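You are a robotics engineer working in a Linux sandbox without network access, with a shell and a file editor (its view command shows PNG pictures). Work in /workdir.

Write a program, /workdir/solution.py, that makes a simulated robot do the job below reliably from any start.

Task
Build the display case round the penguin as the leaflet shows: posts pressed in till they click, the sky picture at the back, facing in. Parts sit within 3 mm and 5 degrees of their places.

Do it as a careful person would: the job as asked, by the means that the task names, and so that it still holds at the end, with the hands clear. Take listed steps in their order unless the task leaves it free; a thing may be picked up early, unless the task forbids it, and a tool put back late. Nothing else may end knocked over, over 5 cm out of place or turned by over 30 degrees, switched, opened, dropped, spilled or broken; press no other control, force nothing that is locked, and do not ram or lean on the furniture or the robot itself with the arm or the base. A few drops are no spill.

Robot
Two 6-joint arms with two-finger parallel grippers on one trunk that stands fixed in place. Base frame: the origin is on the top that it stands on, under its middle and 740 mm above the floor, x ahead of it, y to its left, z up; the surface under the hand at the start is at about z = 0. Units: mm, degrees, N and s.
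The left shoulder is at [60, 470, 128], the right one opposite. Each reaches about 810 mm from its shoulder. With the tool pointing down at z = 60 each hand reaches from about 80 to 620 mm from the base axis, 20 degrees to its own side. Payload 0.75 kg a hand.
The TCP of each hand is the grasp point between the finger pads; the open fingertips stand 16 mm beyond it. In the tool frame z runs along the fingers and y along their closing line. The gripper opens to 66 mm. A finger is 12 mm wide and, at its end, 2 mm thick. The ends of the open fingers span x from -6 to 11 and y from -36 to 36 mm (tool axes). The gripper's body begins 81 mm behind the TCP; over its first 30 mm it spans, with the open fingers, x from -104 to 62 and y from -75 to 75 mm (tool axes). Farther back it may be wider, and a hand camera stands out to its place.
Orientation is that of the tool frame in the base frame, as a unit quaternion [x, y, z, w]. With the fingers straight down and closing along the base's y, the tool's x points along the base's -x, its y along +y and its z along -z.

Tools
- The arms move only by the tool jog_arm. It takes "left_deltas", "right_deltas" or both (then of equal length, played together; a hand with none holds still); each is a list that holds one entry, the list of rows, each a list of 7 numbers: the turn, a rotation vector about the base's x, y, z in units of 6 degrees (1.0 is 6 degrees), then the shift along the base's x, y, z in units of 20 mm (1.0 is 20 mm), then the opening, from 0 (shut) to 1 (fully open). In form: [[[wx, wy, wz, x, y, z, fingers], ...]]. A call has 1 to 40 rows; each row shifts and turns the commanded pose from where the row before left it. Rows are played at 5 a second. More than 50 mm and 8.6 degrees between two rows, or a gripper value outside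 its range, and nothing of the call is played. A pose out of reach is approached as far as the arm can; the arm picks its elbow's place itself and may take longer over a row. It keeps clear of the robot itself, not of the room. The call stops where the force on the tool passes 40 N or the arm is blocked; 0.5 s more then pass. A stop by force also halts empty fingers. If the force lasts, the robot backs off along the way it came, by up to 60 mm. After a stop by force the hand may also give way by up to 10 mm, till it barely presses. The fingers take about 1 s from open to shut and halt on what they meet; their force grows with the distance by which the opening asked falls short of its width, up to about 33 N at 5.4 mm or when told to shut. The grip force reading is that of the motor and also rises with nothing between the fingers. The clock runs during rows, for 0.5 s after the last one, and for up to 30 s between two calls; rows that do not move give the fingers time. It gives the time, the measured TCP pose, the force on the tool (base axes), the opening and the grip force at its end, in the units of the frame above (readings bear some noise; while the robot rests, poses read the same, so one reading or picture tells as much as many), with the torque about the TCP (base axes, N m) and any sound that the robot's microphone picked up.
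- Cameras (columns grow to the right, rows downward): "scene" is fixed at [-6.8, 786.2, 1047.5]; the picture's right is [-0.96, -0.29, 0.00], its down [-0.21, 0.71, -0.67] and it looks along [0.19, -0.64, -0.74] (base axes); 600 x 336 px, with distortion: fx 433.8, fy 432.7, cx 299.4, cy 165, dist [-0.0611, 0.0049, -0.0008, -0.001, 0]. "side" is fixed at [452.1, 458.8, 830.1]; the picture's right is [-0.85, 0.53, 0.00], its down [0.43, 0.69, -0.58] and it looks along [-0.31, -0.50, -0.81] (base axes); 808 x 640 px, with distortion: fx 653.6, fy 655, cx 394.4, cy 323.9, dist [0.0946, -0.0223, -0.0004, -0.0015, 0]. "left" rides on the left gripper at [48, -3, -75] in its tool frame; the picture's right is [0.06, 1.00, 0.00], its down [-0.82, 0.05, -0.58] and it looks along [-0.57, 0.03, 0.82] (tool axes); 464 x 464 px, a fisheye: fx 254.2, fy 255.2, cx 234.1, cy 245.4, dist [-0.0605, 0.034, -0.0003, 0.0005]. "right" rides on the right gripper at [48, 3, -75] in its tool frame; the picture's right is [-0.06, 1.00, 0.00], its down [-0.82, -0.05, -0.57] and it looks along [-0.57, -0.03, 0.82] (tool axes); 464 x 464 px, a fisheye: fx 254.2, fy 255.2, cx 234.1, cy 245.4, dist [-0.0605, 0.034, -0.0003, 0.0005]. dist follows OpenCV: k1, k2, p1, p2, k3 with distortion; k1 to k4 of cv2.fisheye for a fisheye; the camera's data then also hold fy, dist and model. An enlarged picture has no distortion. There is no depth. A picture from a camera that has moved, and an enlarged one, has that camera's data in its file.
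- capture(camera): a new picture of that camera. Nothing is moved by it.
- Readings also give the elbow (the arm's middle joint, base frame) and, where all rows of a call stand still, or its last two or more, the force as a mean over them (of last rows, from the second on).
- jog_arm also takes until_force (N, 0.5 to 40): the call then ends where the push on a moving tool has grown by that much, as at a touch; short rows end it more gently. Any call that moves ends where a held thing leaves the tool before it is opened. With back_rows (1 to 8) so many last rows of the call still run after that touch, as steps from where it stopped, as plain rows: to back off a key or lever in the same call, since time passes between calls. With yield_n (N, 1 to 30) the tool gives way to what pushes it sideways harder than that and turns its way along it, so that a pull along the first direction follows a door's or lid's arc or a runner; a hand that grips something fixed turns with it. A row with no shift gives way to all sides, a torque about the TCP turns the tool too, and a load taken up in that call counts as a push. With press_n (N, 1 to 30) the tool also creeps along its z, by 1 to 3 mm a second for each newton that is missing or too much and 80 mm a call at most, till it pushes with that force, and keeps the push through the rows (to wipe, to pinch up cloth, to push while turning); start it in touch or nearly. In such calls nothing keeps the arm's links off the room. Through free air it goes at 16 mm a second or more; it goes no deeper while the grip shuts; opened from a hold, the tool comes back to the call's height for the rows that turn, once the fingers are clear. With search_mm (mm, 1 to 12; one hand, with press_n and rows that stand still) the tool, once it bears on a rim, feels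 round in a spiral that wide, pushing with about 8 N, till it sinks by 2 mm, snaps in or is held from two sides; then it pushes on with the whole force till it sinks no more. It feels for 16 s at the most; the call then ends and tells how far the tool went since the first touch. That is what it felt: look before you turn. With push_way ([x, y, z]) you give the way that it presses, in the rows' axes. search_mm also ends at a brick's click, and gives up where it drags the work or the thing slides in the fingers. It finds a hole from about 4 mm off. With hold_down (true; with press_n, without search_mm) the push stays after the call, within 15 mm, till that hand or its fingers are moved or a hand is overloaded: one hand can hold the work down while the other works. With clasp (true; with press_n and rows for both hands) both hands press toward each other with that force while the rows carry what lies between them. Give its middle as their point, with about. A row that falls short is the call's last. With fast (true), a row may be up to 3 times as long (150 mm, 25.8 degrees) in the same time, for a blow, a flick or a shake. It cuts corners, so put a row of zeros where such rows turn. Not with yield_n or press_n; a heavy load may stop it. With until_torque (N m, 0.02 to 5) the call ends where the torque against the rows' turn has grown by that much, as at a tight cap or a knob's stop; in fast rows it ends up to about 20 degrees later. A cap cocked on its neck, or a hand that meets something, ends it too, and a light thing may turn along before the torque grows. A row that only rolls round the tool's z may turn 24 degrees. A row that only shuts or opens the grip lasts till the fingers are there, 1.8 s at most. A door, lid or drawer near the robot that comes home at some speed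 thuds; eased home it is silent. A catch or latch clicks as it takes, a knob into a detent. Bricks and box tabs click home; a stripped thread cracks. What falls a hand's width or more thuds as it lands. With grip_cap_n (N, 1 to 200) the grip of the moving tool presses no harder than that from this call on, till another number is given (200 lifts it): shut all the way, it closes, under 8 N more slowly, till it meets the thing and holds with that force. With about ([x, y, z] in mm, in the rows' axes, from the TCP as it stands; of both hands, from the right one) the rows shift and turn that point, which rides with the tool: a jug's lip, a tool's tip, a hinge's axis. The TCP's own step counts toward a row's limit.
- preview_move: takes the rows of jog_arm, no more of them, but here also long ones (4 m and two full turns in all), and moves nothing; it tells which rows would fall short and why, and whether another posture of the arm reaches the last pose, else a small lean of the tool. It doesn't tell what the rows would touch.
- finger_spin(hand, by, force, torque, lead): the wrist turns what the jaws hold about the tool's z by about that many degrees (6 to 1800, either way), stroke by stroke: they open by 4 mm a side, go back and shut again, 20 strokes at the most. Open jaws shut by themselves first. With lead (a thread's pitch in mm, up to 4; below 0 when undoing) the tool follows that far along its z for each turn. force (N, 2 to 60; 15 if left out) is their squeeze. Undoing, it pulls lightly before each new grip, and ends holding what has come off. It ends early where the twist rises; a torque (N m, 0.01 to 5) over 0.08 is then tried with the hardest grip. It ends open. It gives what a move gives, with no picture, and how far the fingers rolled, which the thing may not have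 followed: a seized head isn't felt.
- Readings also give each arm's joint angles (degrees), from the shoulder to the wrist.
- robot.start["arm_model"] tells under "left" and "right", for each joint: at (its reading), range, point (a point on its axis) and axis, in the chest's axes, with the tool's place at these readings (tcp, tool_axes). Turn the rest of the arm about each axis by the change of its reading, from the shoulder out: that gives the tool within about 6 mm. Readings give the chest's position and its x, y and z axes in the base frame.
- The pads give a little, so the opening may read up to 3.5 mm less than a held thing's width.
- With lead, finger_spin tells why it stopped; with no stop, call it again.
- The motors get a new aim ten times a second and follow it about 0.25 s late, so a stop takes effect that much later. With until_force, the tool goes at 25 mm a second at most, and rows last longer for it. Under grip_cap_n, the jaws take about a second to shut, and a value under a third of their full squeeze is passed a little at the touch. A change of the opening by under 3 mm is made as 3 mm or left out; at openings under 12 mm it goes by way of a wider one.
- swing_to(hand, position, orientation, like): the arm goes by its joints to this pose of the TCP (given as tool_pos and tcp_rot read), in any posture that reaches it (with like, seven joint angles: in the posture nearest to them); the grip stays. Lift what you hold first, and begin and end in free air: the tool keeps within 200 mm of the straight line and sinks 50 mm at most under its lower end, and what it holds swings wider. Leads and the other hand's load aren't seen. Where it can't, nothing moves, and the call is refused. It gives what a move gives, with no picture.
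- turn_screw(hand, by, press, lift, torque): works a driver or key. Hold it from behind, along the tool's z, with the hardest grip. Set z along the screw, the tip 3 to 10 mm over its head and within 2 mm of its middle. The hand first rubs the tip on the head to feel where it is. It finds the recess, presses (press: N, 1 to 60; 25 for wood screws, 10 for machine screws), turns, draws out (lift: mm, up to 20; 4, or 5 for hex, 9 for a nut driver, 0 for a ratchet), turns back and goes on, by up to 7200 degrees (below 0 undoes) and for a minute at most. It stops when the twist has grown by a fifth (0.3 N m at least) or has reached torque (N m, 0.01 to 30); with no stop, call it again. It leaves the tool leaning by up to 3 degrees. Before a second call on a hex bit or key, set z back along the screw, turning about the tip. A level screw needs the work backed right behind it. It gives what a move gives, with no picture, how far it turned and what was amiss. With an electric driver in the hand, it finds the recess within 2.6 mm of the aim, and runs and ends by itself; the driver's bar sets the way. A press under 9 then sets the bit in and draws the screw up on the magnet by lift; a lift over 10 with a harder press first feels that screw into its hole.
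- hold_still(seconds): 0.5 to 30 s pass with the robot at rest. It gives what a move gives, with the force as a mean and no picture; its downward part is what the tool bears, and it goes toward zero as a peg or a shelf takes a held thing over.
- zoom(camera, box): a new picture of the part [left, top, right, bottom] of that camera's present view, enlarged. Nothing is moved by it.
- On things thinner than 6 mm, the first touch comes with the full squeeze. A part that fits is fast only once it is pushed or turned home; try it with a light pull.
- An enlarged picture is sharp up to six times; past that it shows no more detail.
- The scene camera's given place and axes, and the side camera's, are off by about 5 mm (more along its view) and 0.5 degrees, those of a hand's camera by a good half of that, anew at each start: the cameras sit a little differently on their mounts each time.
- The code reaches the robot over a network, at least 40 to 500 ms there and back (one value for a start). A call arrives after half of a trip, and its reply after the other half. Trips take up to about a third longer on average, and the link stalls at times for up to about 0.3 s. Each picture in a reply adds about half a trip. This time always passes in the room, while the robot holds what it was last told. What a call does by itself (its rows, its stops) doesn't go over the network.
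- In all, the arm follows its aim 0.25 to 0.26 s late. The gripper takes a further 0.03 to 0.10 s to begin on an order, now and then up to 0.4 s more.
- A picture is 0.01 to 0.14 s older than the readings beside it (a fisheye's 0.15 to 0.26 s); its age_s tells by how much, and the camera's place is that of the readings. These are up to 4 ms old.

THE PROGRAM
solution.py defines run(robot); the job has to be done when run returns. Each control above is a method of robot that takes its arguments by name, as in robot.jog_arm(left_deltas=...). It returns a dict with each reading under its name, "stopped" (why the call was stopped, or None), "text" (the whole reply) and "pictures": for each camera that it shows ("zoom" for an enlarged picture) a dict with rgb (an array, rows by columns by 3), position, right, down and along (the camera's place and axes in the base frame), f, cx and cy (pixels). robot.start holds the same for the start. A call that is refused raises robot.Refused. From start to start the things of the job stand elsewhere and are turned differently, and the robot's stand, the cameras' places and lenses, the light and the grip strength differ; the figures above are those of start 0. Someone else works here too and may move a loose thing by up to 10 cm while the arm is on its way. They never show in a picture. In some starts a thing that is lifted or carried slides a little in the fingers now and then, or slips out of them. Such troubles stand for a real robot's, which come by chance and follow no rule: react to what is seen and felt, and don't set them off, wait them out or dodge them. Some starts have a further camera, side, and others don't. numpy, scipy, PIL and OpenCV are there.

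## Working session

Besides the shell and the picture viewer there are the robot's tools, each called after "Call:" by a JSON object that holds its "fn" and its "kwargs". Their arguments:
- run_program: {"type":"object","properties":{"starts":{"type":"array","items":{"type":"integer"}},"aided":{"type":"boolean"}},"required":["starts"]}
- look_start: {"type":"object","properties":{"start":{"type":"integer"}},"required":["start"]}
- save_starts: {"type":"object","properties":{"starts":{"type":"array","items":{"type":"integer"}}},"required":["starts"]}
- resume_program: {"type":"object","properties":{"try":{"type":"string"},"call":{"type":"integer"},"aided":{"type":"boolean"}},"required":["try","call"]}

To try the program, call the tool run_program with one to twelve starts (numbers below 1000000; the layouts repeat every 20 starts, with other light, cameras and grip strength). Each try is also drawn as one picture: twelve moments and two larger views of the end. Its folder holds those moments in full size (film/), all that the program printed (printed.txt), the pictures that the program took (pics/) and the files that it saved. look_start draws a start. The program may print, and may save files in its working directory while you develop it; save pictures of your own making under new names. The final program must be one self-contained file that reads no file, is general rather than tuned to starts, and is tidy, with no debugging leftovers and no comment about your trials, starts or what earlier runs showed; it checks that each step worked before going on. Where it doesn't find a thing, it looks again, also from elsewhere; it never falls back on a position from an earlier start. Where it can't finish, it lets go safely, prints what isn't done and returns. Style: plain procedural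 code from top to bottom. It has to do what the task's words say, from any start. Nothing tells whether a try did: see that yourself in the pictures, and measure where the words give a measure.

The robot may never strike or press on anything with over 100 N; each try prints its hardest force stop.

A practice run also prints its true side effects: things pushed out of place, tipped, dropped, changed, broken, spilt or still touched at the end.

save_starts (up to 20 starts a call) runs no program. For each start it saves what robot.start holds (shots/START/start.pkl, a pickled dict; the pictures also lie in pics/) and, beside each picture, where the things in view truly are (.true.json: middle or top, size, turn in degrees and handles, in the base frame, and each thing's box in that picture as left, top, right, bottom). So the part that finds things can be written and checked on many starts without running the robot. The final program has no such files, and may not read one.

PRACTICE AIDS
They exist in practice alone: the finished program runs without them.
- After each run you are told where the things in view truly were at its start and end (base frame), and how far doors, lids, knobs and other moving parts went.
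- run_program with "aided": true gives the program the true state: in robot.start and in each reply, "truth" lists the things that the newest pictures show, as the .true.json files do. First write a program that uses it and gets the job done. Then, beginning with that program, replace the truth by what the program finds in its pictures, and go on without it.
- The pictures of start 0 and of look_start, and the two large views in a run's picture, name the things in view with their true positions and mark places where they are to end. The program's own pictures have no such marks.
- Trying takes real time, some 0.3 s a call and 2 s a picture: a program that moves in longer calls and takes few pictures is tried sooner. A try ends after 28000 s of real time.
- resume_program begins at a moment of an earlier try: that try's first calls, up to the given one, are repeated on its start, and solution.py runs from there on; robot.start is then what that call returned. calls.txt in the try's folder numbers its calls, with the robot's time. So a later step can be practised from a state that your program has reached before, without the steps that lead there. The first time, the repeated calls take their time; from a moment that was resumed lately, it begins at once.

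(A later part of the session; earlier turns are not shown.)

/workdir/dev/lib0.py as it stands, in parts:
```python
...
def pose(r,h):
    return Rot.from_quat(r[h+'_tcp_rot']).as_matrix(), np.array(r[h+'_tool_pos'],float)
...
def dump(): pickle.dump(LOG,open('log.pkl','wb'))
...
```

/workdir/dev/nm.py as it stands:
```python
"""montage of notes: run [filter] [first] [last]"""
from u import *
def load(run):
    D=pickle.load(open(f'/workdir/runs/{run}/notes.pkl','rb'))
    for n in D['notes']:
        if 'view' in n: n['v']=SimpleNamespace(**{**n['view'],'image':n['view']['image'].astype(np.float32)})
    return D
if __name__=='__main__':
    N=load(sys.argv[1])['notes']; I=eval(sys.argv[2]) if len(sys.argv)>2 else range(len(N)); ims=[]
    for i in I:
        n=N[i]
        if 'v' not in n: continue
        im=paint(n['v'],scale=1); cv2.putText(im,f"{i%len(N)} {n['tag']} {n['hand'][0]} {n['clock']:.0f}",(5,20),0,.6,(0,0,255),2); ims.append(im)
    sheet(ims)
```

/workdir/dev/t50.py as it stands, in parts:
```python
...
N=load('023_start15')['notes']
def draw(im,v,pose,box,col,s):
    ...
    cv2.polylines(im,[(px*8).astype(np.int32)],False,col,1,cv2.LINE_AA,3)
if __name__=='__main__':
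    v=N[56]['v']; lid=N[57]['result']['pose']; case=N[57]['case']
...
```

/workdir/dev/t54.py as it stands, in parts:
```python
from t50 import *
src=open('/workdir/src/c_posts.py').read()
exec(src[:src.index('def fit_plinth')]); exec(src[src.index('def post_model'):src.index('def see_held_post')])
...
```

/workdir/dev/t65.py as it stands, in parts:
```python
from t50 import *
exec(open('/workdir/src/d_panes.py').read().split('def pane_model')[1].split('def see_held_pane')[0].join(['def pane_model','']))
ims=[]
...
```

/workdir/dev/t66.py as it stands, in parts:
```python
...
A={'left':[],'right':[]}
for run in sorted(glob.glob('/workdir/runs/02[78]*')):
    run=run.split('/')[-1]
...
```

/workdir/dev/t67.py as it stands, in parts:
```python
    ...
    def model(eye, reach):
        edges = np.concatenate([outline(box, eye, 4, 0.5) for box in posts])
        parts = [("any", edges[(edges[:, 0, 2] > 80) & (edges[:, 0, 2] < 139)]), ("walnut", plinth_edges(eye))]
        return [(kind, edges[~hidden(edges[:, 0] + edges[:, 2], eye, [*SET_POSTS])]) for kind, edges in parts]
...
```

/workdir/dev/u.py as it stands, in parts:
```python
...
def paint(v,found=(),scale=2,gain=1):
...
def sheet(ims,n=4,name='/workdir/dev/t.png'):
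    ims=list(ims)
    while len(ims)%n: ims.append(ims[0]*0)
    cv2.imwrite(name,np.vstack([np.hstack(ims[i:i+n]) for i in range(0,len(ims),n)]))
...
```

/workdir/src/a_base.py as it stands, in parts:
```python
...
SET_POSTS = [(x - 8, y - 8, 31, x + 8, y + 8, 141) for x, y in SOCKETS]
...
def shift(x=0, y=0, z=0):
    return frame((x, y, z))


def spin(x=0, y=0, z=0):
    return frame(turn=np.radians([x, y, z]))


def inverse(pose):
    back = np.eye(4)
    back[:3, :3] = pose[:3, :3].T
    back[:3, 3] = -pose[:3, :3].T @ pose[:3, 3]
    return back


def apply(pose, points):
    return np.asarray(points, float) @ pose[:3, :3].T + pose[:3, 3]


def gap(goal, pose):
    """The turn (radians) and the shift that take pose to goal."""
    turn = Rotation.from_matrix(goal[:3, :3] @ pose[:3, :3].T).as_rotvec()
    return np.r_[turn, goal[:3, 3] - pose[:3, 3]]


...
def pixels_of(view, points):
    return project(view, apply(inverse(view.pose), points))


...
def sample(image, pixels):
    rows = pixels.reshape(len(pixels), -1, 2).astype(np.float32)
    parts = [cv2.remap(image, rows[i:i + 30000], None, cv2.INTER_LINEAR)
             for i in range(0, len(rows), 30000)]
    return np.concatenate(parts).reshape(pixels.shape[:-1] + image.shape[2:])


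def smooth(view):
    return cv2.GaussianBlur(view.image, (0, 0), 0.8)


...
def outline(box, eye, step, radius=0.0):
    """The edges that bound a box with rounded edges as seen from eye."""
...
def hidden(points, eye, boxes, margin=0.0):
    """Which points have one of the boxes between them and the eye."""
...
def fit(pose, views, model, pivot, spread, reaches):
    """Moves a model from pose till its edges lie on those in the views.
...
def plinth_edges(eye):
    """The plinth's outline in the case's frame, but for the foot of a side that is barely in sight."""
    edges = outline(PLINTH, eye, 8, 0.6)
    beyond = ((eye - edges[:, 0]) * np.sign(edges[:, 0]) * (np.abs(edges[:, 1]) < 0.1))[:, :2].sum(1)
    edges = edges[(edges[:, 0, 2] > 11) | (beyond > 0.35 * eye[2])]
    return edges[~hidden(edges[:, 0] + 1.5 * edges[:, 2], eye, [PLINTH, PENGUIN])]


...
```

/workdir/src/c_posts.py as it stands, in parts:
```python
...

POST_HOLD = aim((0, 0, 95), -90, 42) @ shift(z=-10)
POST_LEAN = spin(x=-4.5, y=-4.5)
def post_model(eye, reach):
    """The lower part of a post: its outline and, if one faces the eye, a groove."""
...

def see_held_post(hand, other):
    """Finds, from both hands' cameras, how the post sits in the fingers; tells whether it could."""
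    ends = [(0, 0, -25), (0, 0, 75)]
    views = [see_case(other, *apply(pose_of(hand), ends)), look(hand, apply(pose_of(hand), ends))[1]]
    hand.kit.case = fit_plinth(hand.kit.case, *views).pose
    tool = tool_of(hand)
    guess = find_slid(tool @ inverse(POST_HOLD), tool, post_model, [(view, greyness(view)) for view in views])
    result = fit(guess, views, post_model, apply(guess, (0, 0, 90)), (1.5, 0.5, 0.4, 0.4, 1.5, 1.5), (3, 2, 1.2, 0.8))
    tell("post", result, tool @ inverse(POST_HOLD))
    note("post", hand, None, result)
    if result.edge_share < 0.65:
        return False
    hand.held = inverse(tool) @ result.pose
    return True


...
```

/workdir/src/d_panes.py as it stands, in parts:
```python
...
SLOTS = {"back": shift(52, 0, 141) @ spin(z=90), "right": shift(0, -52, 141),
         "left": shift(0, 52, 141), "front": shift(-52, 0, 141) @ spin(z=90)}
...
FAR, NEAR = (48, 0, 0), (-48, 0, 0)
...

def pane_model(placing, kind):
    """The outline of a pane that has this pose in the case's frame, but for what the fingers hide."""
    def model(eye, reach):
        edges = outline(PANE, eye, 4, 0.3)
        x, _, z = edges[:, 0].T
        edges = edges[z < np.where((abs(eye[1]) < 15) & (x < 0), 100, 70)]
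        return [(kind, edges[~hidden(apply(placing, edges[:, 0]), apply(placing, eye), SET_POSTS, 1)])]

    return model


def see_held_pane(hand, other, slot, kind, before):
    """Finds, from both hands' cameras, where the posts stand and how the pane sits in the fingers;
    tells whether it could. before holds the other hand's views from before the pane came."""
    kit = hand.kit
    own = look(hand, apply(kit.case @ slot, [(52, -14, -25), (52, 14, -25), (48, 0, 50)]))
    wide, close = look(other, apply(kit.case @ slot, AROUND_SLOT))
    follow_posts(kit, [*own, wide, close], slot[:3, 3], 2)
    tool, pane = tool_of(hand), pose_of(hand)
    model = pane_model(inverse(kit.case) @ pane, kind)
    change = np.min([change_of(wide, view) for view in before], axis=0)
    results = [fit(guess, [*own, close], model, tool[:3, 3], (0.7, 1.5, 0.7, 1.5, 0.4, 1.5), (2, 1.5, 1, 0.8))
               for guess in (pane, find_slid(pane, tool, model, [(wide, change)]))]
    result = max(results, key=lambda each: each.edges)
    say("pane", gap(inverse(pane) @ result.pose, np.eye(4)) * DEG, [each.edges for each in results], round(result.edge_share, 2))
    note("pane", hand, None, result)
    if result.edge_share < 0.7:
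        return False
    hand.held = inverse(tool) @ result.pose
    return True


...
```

View /workdir/dev/t.png

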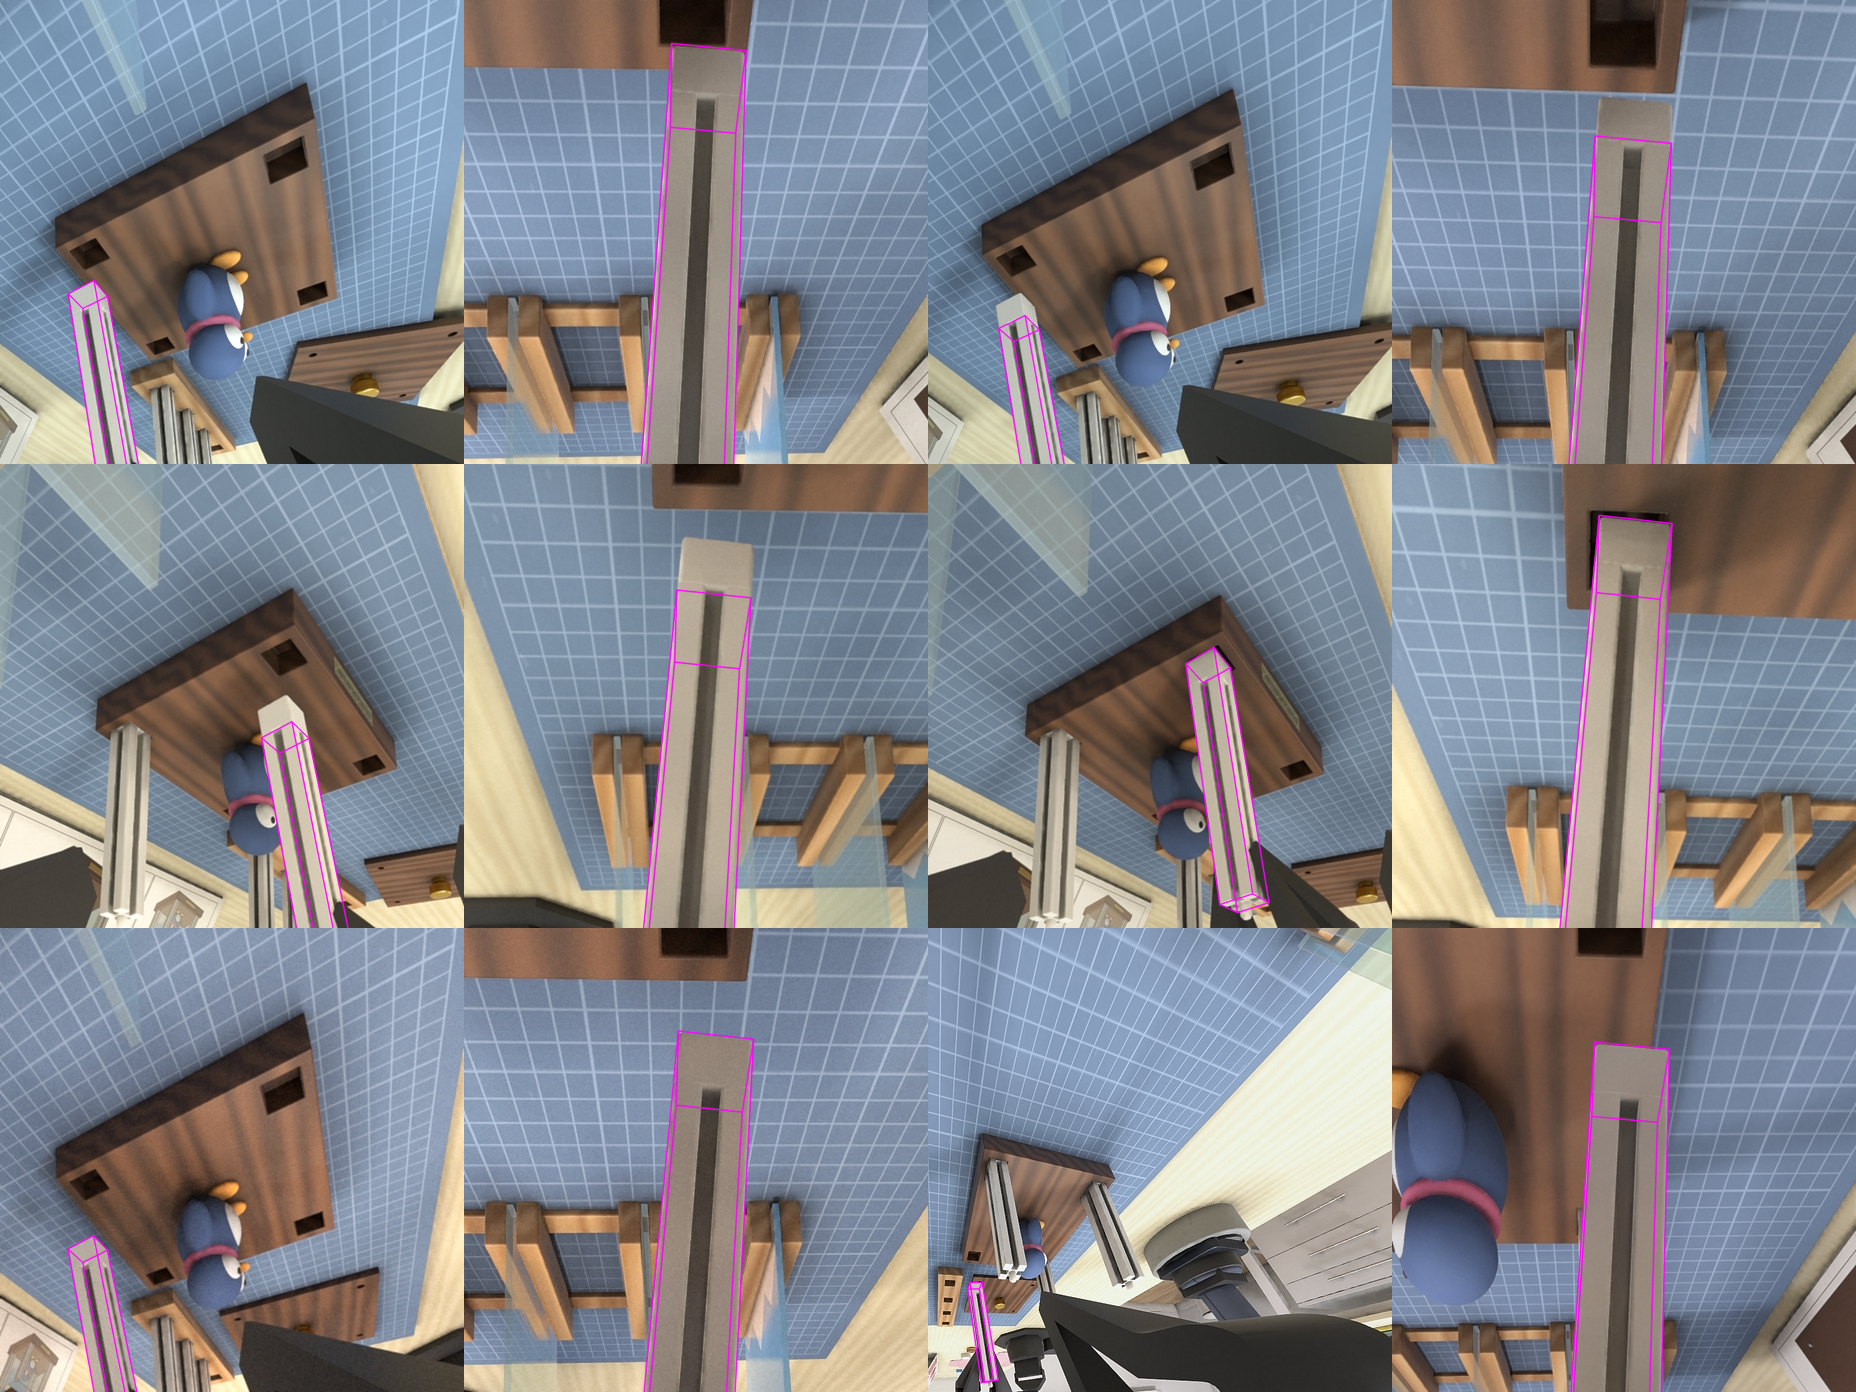

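```bash
cd /workdir/dev; cat > t71.py <<'E'
from t50 import *
import glob
from multiprocessing import Pool
src=open('/workdir/src/c_posts.py').read()
exec(src[src.index('POST_HOLD ='):src.index('def see_held_post')])
def likeness(view, points):
    colour = np.log(smooth(view) + 20)
    colour -= np.median(sample(colour, pixels_of(view, points)), axis=0)
    return np.exp(-(np.linalg.norm(colour - 0.9 * colour.mean(2, keepdims=True), axis=2) / W) ** 2)
W=float(sys.argv[1]) if len(sys.argv)>1 else 0.12
def find_slid(pose, tool, model, marked):
    ahead = np.cross(tool[:3, 1], (0, 0, 1))
    shifts = np.array([along * ahead + (0, 0, up) for along in range(-8, 9) for up in range(-26, 9)])
    outlines = [model(apply(inverse(pose), view.pose[:3, 3]), 0)[0][1] for view, _ in marked]
    guesses = []
    for swing in range(-14, 15):
        swung = tool @ spin(y=swing) @ inverse(tool) @ pose
        scores = -0.002 * (np.linalg.norm(shifts, axis=1) + abs(swing))
        for (view, mark), edges in zip(marked, outlines):
            level = edges[:, 1, 2] == 0
            weights = 0.25 / np.where(level, level.sum(), (~level).sum())
            for way in (-3, -1.2, 1.2, 3):
                points = apply(swung, edges[:, 0] + way * edges[:, 2]) + shifts[:, None]
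                scores -= np.sign(way) * sample(mark, pixels_of(view, points)) @ weights
        guesses.append((scores.max(), shift(*shifts[scores.argmax()]) @ swung))
    return max(guesses, key=lambda guess: guess[0])
def one(run):
    run=run.split('/')[-1]; N=load(run)['notes']; out=[]
    for i,n in enumerate(N):
        if n['tag']!='post' or (run.endswith('211') and i>60): continue
        views=[N[i-3]['v'],N[i-1]['v']]; tool=n['pose']; nom=tool@inverse(POST_HOLD)
        pts=apply(nom,[(x,y,z) for x in(-5.5,5.5) for y in(-5.5,5.5) for z in range(50,73,2)])
        s,g=find_slid(nom,tool,post_model,[(v,likeness(v,pts)) for v in views])
        r=fit(g,views,post_model,apply(g,(0,0,90)),(1.5,0.5,0.4,0.4,1.5,1.5),(3,2,1.2,0.8))
        foot=lambda eye,reach:[("any",(e:=post_model(eye,reach)[0][1])[e[:,0,2]<1])]
        fs=[fit(r.pose,[v],foot,r.pose[:3,3],(.01,)*6,(1.5,)) for v in views]
        old=[fit(n['result']['pose'],[v],foot,r.pose[:3,3],(.01,)*6,(1.5,)) for v in views]
        d=gap(r.pose,n['result']['pose'])[3:]
        out.append(f"{run[4:]} {i:3d} s{s:.2f} z {gap(r.pose,nom)[5]:5.1f} guess {np.linalg.norm(gap(r.pose,g)[3:]):.1f} sh {r.edge_share:.2f} foot {fs[0].edge_share:.2f} {fs[1].edge_share:.2f}"+(f"  DIFF {d} oldfoot {old[0].edge_share:.2f} {old[1].edge_share:.2f}" if np.linalg.norm(d)>0.5 else ""))
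    return out
if __name__=='__main__':
    with Pool(4) as p: R=sum(p.map(one,sorted(glob.glob('/workdir/runs/02[78]*'))),[])
    open('o71.txt','w').write('\n'.join(R)+'\n')
E
nproc; time python3 t71.py; wc -l o71.txt; grep DIFF o71.txt; echo; sort -k3 o71.txt | head -8; echo; awk '{print $11,$12,$1,$2}' o71.txt | sort | head -12;  awk '{print $12,$11,$1,$2}' o71.txt | sort | head -8; awk '{print $7,$1,$2}' o71.txt | sort -r | head -5
```

```text
2
139 o71.txt
start204  28 s1.04 z -10.3 guess 12.2 sh 0.89 foot 1.00 0.00  DIFF [  1.54  -1.11 -14.31] oldfoot 0.62 0.00
start204  33 s1.13 z -10.3 guess 10.9 sh 0.93 foot 1.00 0.00  DIFF [-0.23 -0.61  0.68] oldfoot 1.00 1.00
start211  18 s1.55 z -15.1 guess 2.0 sh 0.93 foot 1.00 1.00  DIFF [ 0.45 -0.57 -6.18] oldfoot 0.50 0.25
start211  23 s1.43 z -15.6 guess 3.1 sh 0.97 foot 1.00 0.75  DIFF [  1.19  -1.07 -14.17] oldfoot 0.75 0.50
start211  28 s1.33 z -15.0 guess 3.5 sh 0.97 foot 1.00 1.00  DIFF [  1.05  -1.19 -13.63] oldfoot 0.75 0.25
start211  33 s1.55 z -14.9 guess 1.6 sh 0.98 foot 1.00 1.00  DIFF [ 0.27 -1.21 -6.45] oldfoot 0.50 0.25
start211  38 s1.50 z -15.0 guess 1.8 sh 0.96 foot 1.00 1.00  DIFF [  0.92  -0.86 -12.3 ] oldfoot 0.75 0.75
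start211  43 s1.54 z -14.8 guess 1.8 sh 0.95 foot 1.00 1.00  DIFF [  0.83  -1.62 -13.46] oldfoot 0.50 0.75
start211  48 s1.40 z -14.8 guess 2.4 sh 0.94 foot 1.00 1.00  DIFF [  1.    -0.89 -12.36] oldfoot 0.75 1.00
start211  57 s1.40 z -17.9 guess 3.5 sh 0.87 foot 1.00 0.75  DIFF [  1.78   0.43 -15.06] oldfoot 0.75 0.50

start204  28 s1.04 z -10.3 guess 12.2 sh 0.89 foot 1.00 0.00  DIFF [  1.54  -1.11 -14.31] oldfoot 0.62 0.00
start204  33 s1.13 z -10.3 guess 10.9 sh 0.93 foot 1.00 0.00  DIFF [-0.23 -0.61  0.68] oldfoot 1.00 1.00
start215  18 s1.22 z  -0.0 guess 1.2 sh 1.00 foot 1.00 1.00
start211  28 s1.33 z -15.0 guess 3.5 sh 0.97 foot 1.00 1.00  DIFF [  1.05  -1.19 -13.63] oldfoot 0.75 0.25
start202  13 s1.40 z   1.0 guess 2.8 sh 0.94 foot 1.00 1.00
start211  48 s1.40 z -14.8 guess 2.4 sh 0.94 foot 1.00 1.00  DIFF [  1.    -0.89 -12.36] oldfoot 0.75 1.00
start211  57 s1.40 z -17.9 guess 3.5 sh 0.87 foot 1.00 0.75  DIFF [  1.78   0.43 -15.06] oldfoot 0.75 0.50
start211  23 s1.43 z -15.6 guess 3.1 sh 0.97 foot 1.00 0.75  DIFF [  1.19  -1.07 -14.17] oldfoot 0.75 0.50

0.88 1.00 start215 28
1.00 0.00 start204 28
1.00 0.00 start204 33
1.00 0.75 start211 23
1.00 0.75 start211 57
1.00 1.00 start100 12
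1.00 1.00 start100 17
1.00 1.00 start100 27
1.00 1.00 start100 32
1.00 1.00 start100 42
1.00 1.00 start100 47
1.00 1.00 start100 57
0.00 1.00 start204 28
0.00 1.00 start204 33
0.75 1.00 start211 23
0.75 1.00 start211 57
1.00 0.88 start215 28
1.00 1.00 start100 12
1.00 1.00 start100 17
1.00 1.00 start100 27
3.5 start211 57
3.5 start211 28
3.1 start211 23
2.8 start202 13
2.4 start211 48
real	0m23.285s
user	0m40.318s
sys	0m4.123s
```

```bash
cd /workdir/dev; cat > t72.py <<'E'
import sys; args=sys.argv[1]; sys.argv=sys.argv[:1]
from t71 import *
ims=[]
for run,i in eval(args):
    N=load(run)['notes']; n=N[i]; views=[N[i-3]['v'],N[i-1]['v']]; tool=n['pose']; nom=tool@inverse(POST_HOLD)
    pts=apply(nom,[(x,y,z) for x in(-5.5,5.5) for y in(-5.5,5.5) for z in range(50,73,2)])
    M=[(v,likeness(v,pts)) for v in views]
    s,g=find_slid(nom,tool,post_model,M)
    r=fit(g,views,post_model,apply(g,(0,0,90)),(1.5,0.5,0.4,0.4,1.5,1.5),(3,2,1.2,0.8))
    for v,m in M:
        im=paint(v,scale=1); draw(im,v,g,(-8,-8,0,8,8,124),(255,0,255),1); draw(im,v,r.pose,(-8,-8,0,8,8,124),(0,255,0),1); ims.append(im)
        im=cv2.cvtColor((m*255).astype(np.uint8),8)
        for p in pixels_of(v,pts): cv2.circle(im,tuple(int(x) for x in p),1,(0,0,255),-1)
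        ims.append(im)
sheet(ims)
E
python3 t72.py "[('028_start204',28),('028_start204',33),('028_start215',18)]"
```

```text
(no output)
```

View /workdir/dev/t.png

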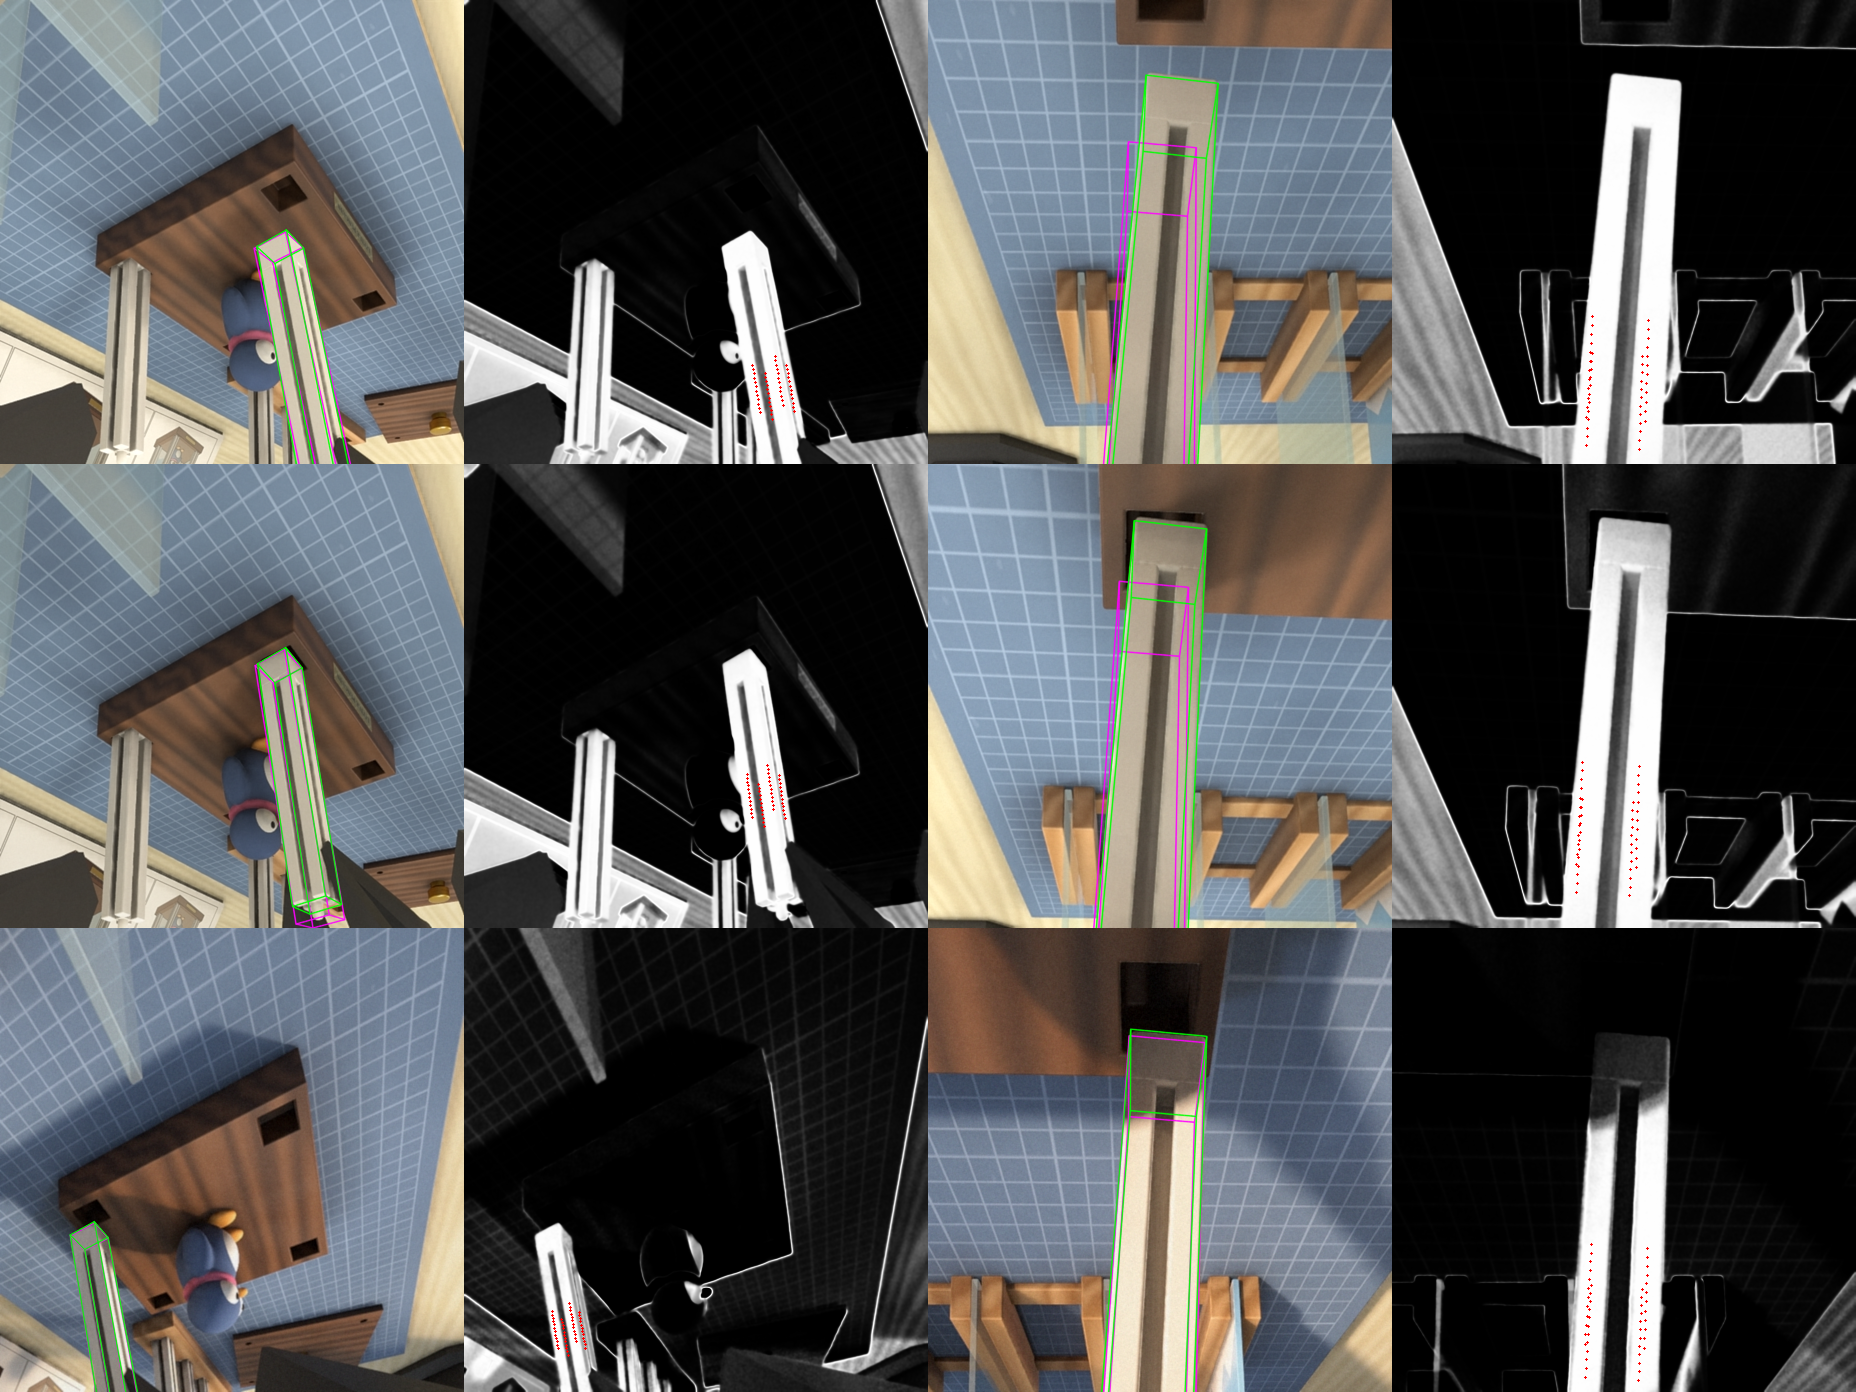

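```bash
cd /workdir/dev; python3 - <<'E'
s=open('t71.py').read()
s=s.replace("for along in range(-8, 9) for up in range(-26, 9)])","+ aside * tool[:3, 1] for along in range(-8, 9) for up in range(-26, 9) for aside in (-3,-1.5,0,1.5,3)])").replace("range(-14, 15)","range(-14, 15, 2)")
open('t71.py','w').write(s)
E
for w in 0.12 0.18; do time python3 t71.py $w; grep DIFF o71.txt|cut -c1-90; echo; sort -k3 o71.txt | head -5; echo; awk '{print $11,$12,$1,$2}' o71.txt | sort | head -2;  awk '{print $12,$11,$1,$2}' o71.txt | sort | head -3; awk '{print $7,$1,$2}' o71.txt | sort -rn | head -5; done
```

```text
start204  28 s1.85 z -10.7 guess 1.1 sh 0.91 foot 1.00 1.00  DIFF [  1.64  -0.71 -14.74] o
start211  18 s1.77 z -15.1 guess 0.2 sh 0.93 foot 1.00 1.00  DIFF [ 0.45 -0.64 -6.21] oldf
start211  23 s1.79 z -15.5 guess 2.0 sh 0.93 foot 1.00 1.00  DIFF [  1.15  -1.26 -14.13] o
start211  28 s1.66 z -15.0 guess 1.5 sh 0.93 foot 1.00 1.00  DIFF [  1.06  -1.32 -13.68] o
start211  33 s1.74 z -15.0 guess 0.1 sh 0.96 foot 1.00 1.00  DIFF [ 0.29 -1.33 -6.48] oldf
start211  38 s1.75 z -15.0 guess 0.8 sh 0.93 foot 1.00 1.00  DIFF [  0.91  -0.93 -12.32] o
start211  43 s1.76 z -14.9 guess 0.9 sh 0.95 foot 1.00 1.00  DIFF [  0.83  -1.73 -13.48] o
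start211  48 s1.70 z -14.9 guess 1.1 sh 0.92 foot 1.00 1.00  DIFF [  0.97  -1.03 -12.4 ] o
start211  57 s1.80 z -16.7 guess 0.7 sh 0.94 foot 1.00 1.00  DIFF [  1.1   -1.03 -13.85] o

start215  18 s1.22 z  -0.0 guess 1.2 sh 1.00 foot 1.00 1.00
start215  33 s1.50 z   1.2 guess 1.6 sh 1.00 foot 1.00 1.00
start215  58 s1.56 z  -0.1 guess 1.2 sh 0.99 foot 1.00 1.00
start210  68 s1.57 z  -0.8 guess 1.4 sh 0.95 foot 1.00 1.00
start100  17 s1.59 z   1.1 guess 1.5 sh 0.93 foot 1.00 1.00

0.88 1.00 start215 28
1.00 1.00 start100 12
1.00 0.88 start215 28
1.00 1.00 start100 12
1.00 1.00 start100 17
2.0 start211 23
1.7 start214 58
1.6 start215 33
1.6 start101 32
1.5 start211 28
start204  28 s1.67 z -10.7 guess 1.1 sh 0.91 foot 1.00 1.00  DIFF [  1.65  -0.71 -14.75] o
start211  18 s1.64 z -15.1 guess 0.9 sh 0.93 foot 1.00 1.00  DIFF [ 0.45 -0.64 -6.21] oldf
start211  23 s1.59 z -15.5 guess 2.0 sh 0.93 foot 1.00 1.00  DIFF [  1.15  -1.26 -14.13] o
start211  28 s1.54 z -15.0 guess 0.9 sh 0.93 foot 1.00 1.00  DIFF [  1.04  -1.26 -13.67] o
start211  33 s1.59 z -15.0 guess 0.1 sh 0.96 foot 1.00 1.00  DIFF [ 0.29 -1.33 -6.48] oldf
start211  38 s1.61 z -15.0 guess 0.8 sh 0.93 foot 1.00 1.00  DIFF [  0.91  -0.93 -12.32] o
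start211  43 s1.62 z -14.9 guess 1.1 sh 0.95 foot 1.00 1.00  DIFF [  0.83  -1.71 -13.49] o
start211  48 s1.59 z -14.9 guess 0.6 sh 0.92 foot 1.00 1.00  DIFF [  0.96  -1.   -12.4 ] o
start211  57 s1.63 z -16.7 guess 0.9 sh 0.94 foot 1.00 1.00  DIFF [  1.1   -1.06 -13.86] o

start215  18 s1.27 z  -0.0 guess 0.6 sh 1.00 foot 1.00 1.00
start210  68 s1.31 z  -0.9 guess 1.3 sh 0.96 foot 1.00 1.00
start213  43 s1.35 z   2.3 guess 1.2 sh 0.88 foot 1.00 1.00
start213  58 s1.35 z   2.5 guess 1.3 sh 0.90 foot 1.00 1.00
start217  43 s1.36 z   5.9 guess 1.4 sh 0.78 foot 1.00 1.00

0.88 1.00 start215 28
1.00 1.00 start100 12
1.00 0.88 start215 28
1.00 1.00 start100 12
1.00 1.00 start100 17
2.0 start211 23
1.6 start215 33
1.6 start101 32
1.5 start109 12
1.4 start217 48
real	1m3.004s
user	1m35.602s
sys	0m28.258s

real	1m3.373s
user	1m36.151s
sys	0m28.610s
```

```bash
cd /workdir/dev; cat > t73.py <<'E'
from t50 import *
import glob
from multiprocessing import Pool
def fp(case,views,near,count,reaches=(5,3,2,1.5,1),screens=()):
    posts = sorted(SET_POSTS, key=lambda box: np.linalg.norm(np.add(box[:2], 8) - near[:2]))[:count]
    def model(eye, reach):
        edges = np.concatenate([outline(box, eye, 4, 0.5) for box in posts])
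        parts = [("any", edges[(edges[:, 0, 2] > 80) & (edges[:, 0, 2] < 139)]), ("walnut", plinth_edges(eye))]
        return [(kind, edges[~hidden(edges[:, 0] + edges[:, 2], eye, [*SET_POSTS,*screens])]) for kind, edges in parts]
    return fit(case, views, model, apply(case, near), (0.01, 0.01, 1, 2, 2, 0.01), reaches)
def one(run):
    run=run.split('/')[-1]; N=load(run)['notes']; out=[]
    for i,n in enumerate(N):
        if n['tag']!='pane': continue
        pane=n['result']['pose']; c=N[i-1]['case']
        side=min(SLOTS,key=lambda s:np.linalg.norm(gap(c@SLOTS[s],pane)[3:5])); slot=SLOTS[side]
        if run.endswith('217') and i>100 or run.endswith('215') and i>130: continue
        V=[N[k]['v'] for k in range(i-4,i)]; near=slot[:3,3]
        corners=apply(inverse(c)@pane,[(x,0,z) for x in(-48,48) for z in (0,109)]); box=(*corners.min(0)-2.5,*corners.max(0)+2.5)
        a=fp(c,V[2:],near,4); a2=fp(c,V[2:],near,2)
        b=fp(a.pose,V,near,2,(1.5,1),[box])
        o=fp(a.pose,V[:2],near,4,(2,1.5,1),[box])
        o2=fp(a.pose,V[:2],near,2,(1.5,1))
        def D(p): # lateral far, lateral near, along
            q=apply(inverse(n['case']@slot)@p@slot,[(52,0,0),(-52,0,0)]); return [q[0,1],q[1,1],q[0,0]-52]
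        out.append((run[4:],i,side,n['hand'],D(a.pose),D(a2.pose),D(b.pose),D(o.pose),D(o2.pose),a.edge_share,a2.edge_share,b.edge_share,o.edge_share))
    return out
if __name__=='__main__':
    with Pool(2) as p: R=sum(p.map(one,sorted(glob.glob('/workdir/runs/02[78]*'))),[])
    pickle.dump(R,open('o73.pkl','wb'))
    for side in SLOTS:
      for h in ('left','right'):
        X=[r for r in R if r[2]==side and r[3]==h and not r[0].endswith('217')]
        if not X: continue
        print(side,h,len(X))
        for k,name in zip(range(4,9),('obs4','obs2','refined','own4 screened','own2 bare')):
            A=np.array([r[k] for r in X]); print('  ',name.ljust(14),A.mean(0),A.std(0),abs(A).max(0))
        print('   min shares',np.array([r[9:] for r in X]).min(0))
    for r in R:
        if r[0].endswith('217'): print(r[:3],*[np.array(x) for x in r[4:9]])
E
time python3 t73.py
```

```text
back right 47
   obs4           [0.36 0.17 0.18] [0.36 0.15 0.18] [1.16 0.48 0.6 ]
   obs2           [-0.23 -0.1  -0.11] [0.44 0.19 0.22] [1.5  0.59 0.66]
   refined        [0.03 0.   0.02] [0.32 0.13 0.16] [0.74 0.34 0.4 ]
   own4 screened  [ 0.08 -0.13 -0.1 ] [0.38 0.82 0.82] [1.23 2.29 3.02]
   own2 bare      [0.04 0.43 0.64] [0.23 1.28 3.15] [0.88 3.54 9.94]
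   min shares [0.83 0.77 0.78 0.45]
right right 39
   obs4           [-0.03  0.3  -0.04] [0.12 0.21 0.05] [0.52 0.73 0.18]
   obs2           [-0.06 -0.09  0.03] [0.17 0.23 0.06] [0.52 0.73 0.19]
   refined        [ 0.03  0.09 -0.02] [0.06 0.07 0.02] [0.2  0.26 0.06]
   own4 screened  [ 0.09 -0.29  0.34] [0.13 0.97 1.29] [0.53 3.13 4.12]
   own2 bare      [ 0.02 -0.22 -0.64] [0.07 0.95 1.78] [0.18 2.85 6.12]
   min shares [0.76 0.71 0.68 0.5 ]
left left 41
   obs4           [-0.35 -0.81 -0.18] [0.11 0.33 0.06] [0.57 1.4  0.26]
   obs2           [-0.58 -0.68 -0.18] [1.14 0.62 0.18] [7.71 4.38 1.28]
   refined        [-0.13 -0.22 -0.05] [0.17 0.24 0.06] [0.77 1.   0.27]
   own4 screened  [-0.05 -0.17 -0.33] [0.33 0.46 0.54] [1.59 1.8  1.39]
   own2 bare      [ 0.05 -0.43 -1.05] [0.05 0.63 0.52] [0.2  2.61 2.02]
   min shares [0.72 0.68 0.68 0.46]
left right 6
   obs4           [ 0.19  0.32 -0.1 ] [0.12 0.12 0.04] [0.35 0.46 0.15]
   obs2           [ 0.08  0.06 -0.02] [0.09 0.1  0.03] [0.2  0.2  0.07]
   refined        [ 0.09  0.09 -0.03] [0.06 0.05 0.02] [0.2  0.19 0.07]
   own4 screened  [0.06 0.45 0.44] [0.19 0.76 1.11] [0.47 1.18 2.88]
   own2 bare      [-0.01  0.61 -0.94] [0.06 0.3  0.65] [0.1  1.16 2.3 ]
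   min shares [0.79 0.81 0.79 0.5 ]
front right 39
   obs4           [ 0.    0.02 -0.02] [0.38 0.17 0.28] [1.37 0.59 0.98]
   obs2           [ 0.51  0.22 -0.4 ] [0.28 0.12 0.21] [1.02 0.44 0.75]
   refined        [ 0.1   0.06 -0.07] [0.19 0.09 0.15] [0.86 0.4  0.67]
   own4 screened  [0.   1.08 0.68] [0.25 0.91 1.29] [1.03 3.89 4.93]
   own2 bare      [-0.13  1.28 -0.21] [0.07 0.81 1.22] [0.26 2.59 6.21]
   min shares [0.67 0.74 0.72 0.41]
('start217', 72, 'back') [2.6  1.25 1.42] [2.29 1.08 1.24] [2.45 1.14 1.33] [2.46 1.11 1.33] [2.38 1.41 1.05]
('start217', 77, 'back') [4.43 2.26 2.52] [3.79 1.94 2.19] [4.35 2.21 2.48] [4.31 2.93 1.82] [4.44 3.11 2.46]
('start217', 82, 'back') [0.21 0.11 0.11] [-0.4  -0.19 -0.22] [-0.15 -0.06 -0.08] [-0.12 -0.44 -0.29] [0.04 1.8  0.15]
('start217', 87, 'back') [1.96 0.96 1.09] [1.48 0.71 0.83] [1.65 0.78 0.91] [ 1.6   1.49 -0.08] [ 1.42  3.23 -0.32]
('start217', 92, 'back') [2.14 1.01 1.14] [1.67 0.77 0.89] [1.84 0.85 0.98] [1.89 0.21 1.28] [1.61 3.48 0.46]
('start217', 97, 'back') [4.63 2.42 2.68] [4.14 2.17 2.42] [4.81 2.49 2.77] [4.73 3.56 1.76] [4.74 3.75 2.  ]
real	0m9.406s
user	0m17.082s
sys	0m0.835s
```

```bash
cd /workdir/dev; cat > t74.py <<'E'
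from t73 import *
src=open('/workdir/src/d_panes.py').read()
exec(src[src.index('def pane_model'):src.index('def see_held_pane')])
def flat(held): return shift(held[0, 3], 0, held[2, 3]) @ spin(y=np.degrees(np.arctan2(held[0, 2], held[2, 2])))
def one(run):
    run=run.split('/')[-1]; N=load(run)['notes']; out=[]
    for i,n in enumerate(N):
        if n['tag']!='pane': continue
        pane=n['result']['pose']; c=N[i-1]['case']
        side=min(SLOTS,key=lambda s:np.linalg.norm(gap(c@SLOTS[s],pane)[3:5])); slot=SLOTS[side]
        if run.endswith('217') and i>100 or run.endswith('215') and i>140: continue
        V=[N[k]['v'] for k in range(i-4,i)]; tool=n['pose']; kind='any' if side=='back' else 'tinted'
        g=tool@flat(inverse(tool)@pane); model=pane_model(inverse(n['case'])@g,kind)
        def F(g):
            r=fit(g,[V[0],V[1],V[3]],model,tool[:3,3],(0.7,1.5,0.7,1.5,0.4,1.5),(2,1.5,1,0.8))
            sh=[fit(r.pose,v,model,tool[:3,3],(.01,)*6,(0.8,)) for v in (V[:2],V[3:])]
            return r,[r.edge_share,sh[0].edge_share,sh[1].edge_share,sh[1].edges]
        r,s=F(g)
        neg=[]
        for d in ((5,0,0),(-5,0,0),(0,0,5),(0,0,-5)):
            q,t=F(g@shift(*d)); 
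            if np.abs(apply(q.pose,[FAR,NEAR])-apply(r.pose,[FAR,NEAR])).max()>2: neg.append(t)
        out.append((run[4:],i,side,n['hand'],s,neg,(apply(inverse(pane)@r.pose,[FAR,NEAR])-[FAR,NEAR]).ravel()))
    return out
if __name__=='__main__':
    with Pool(2) as p: R=sum(p.map(one,sorted(glob.glob('/workdir/runs/02[78]*'))),[])
    pickle.dump(R,open('o74.pkl','wb'))
    for side in SLOTS:
      for h in ('left','right'):
        X=[r for r in R if r[2]==side and r[3]==h]
        if not X: continue
        A=np.array([r[4] for r in X]); B=np.array(sum([r[5] for r in X],[]))
        print(side,h,len(X),'pos min',A.min(0),'p10',np.percentile(A,10,axis=0),'| neg',len(B),'median',np.median(B,0),'p90',np.percentile(B,90,axis=0),'max',B.max(0))
        print('    change',np.abs([r[6] for r in X if not r[0].endswith('215')]).max(0))
    for r in R:
        if r[0].endswith('215') or r[4][0]<0.75: print(r[:4],np.array(r[4]),r[6])
E
time python3 t74.py
```

```text
back right 53 pos min [ 0.88  0.6   0.89 38.  ] p10 [ 0.9   0.87  0.93 40.2 ] | neg 170 median [ 0.79  0.93  0.56 27.  ] p90 [ 0.86  1.    0.7  36.  ] max [ 1.  1.  1. 52.]
    change [0.69 1.15 0.75 0.7  0.22 0.86]
right right 39 pos min [ 0.72  0.69  0.67 34.  ] p10 [ 0.79  0.78  0.75 37.  ] | neg 140 median [ 0.73  0.85  0.52 27.  ] p90 [ 0.81  0.95  0.69 37.  ] max [ 0.93  0.99  0.94 45.  ]
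    change [0.16 0.02 1.83 0.16 0.04 1.7 ]
left left 43 pos min [ 0.7   0.51  0.69 34.  ] p10 [ 0.76  0.65  0.77 37.2 ] | neg 165 median [ 0.69  0.84  0.53 27.  ] p90 [ 0.8   0.93  0.73 39.6 ] max [ 0.88  0.97  0.9  46.  ]
    change [0.14 0.58 1.1  0.14 0.57 1.08]
left right 6 pos min [ 0.8   0.71  0.62 30.  ] p10 [ 0.8   0.75  0.7  33.5 ] | neg 24 median [ 0.69  0.83  0.49 26.  ] p90 [ 0.76  0.94  0.62 31.7 ] max [ 0.94  1.    0.9  43.  ]
    change [0.09 0.   0.04 0.09 0.03 0.14]
front right 39 pos min [ 0.77  0.69  0.81 35.  ] p10 [ 0.78  0.75  0.87 38.6 ] | neg 124 median [ 0.77  0.82  0.69 32.  ] p90 [ 0.85  0.9   0.88 43.  ] max [ 0.92  0.95  0.96 52.  ]
    change [0.17 0.08 0.09 0.17 0.03 0.05]
('start112', 124, 'right', 'right') [ 0.72  0.7   0.73 36.  ] [ 0.01  0.    0.03  0.01 -0.02 -0.02]
('start215', 72, 'back', 'right') [ 0.92  0.89  0.98 42.  ] [-0.  0. -0. -0. -0.  0.]
('start215', 77, 'back', 'right') [ 0.92  0.88  0.98 54.  ] [ 0.  0.  0.  0. -0. -0.]
('start215', 82, 'back', 'right') [ 0.9   0.84  1.   44.  ] [-0.  0. -0. -0.  0.  0.]
('start215', 92, 'left', 'left') [ 0.72  0.56  0.85 40.  ] [-0.97  2.95 -0.95 -0.93  0.17 -0.07]
('start215', 97, 'left', 'left') [ 0.8   0.51  0.97 57.  ] [-0.64  2.18 -0.92 -0.55 -1.65  0.65]
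('start215', 102, 'left', 'left') [ 0.87  0.69  0.98 48.  ] [-0.11  3.29 -0.24 -0.07  0.21 -0.31]
('start215', 107, 'left', 'left') [ 0.76  0.53  0.91 52.  ] [-0.07 -0.09  0.04 -0.07 -0.28  0.12]
('start215', 112, 'left', 'left') [ 0.77  0.65  0.88 42.  ] [-0.07 -0.17  0.02 -0.07 -0.05 -0.  ]
('start215', 117, 'left', 'left') [ 0.83  0.65  0.95 56.  ] [ 0.99  1.47 -0.63  1.02  3.7  -1.5 ]
('start215', 122, 'left', 'left') [ 0.7   0.64  0.79 38.  ] [-0.87 -1.41  0.43 -0.7   3.97 -1.13]
('start215', 129, 'left', 'left') [ 0.75  0.74  0.77 37.  ] [ 0.77 -2.01  0.59  1.    4.25 -1.26]
('start215', 134, 'left', 'left') [ 0.78  0.78  0.78 38.  ] [-0.73 -2.69  0.36 -0.51  3.61  2.18]
('start215', 139, 'left', 'left') [ 0.71  0.69  0.73 35.  ] [ 0.67 -2.3   0.91  0.88  3.73 -1.14]
real	0m10.953s
user	0m18.894s
sys	0m1.875s
```

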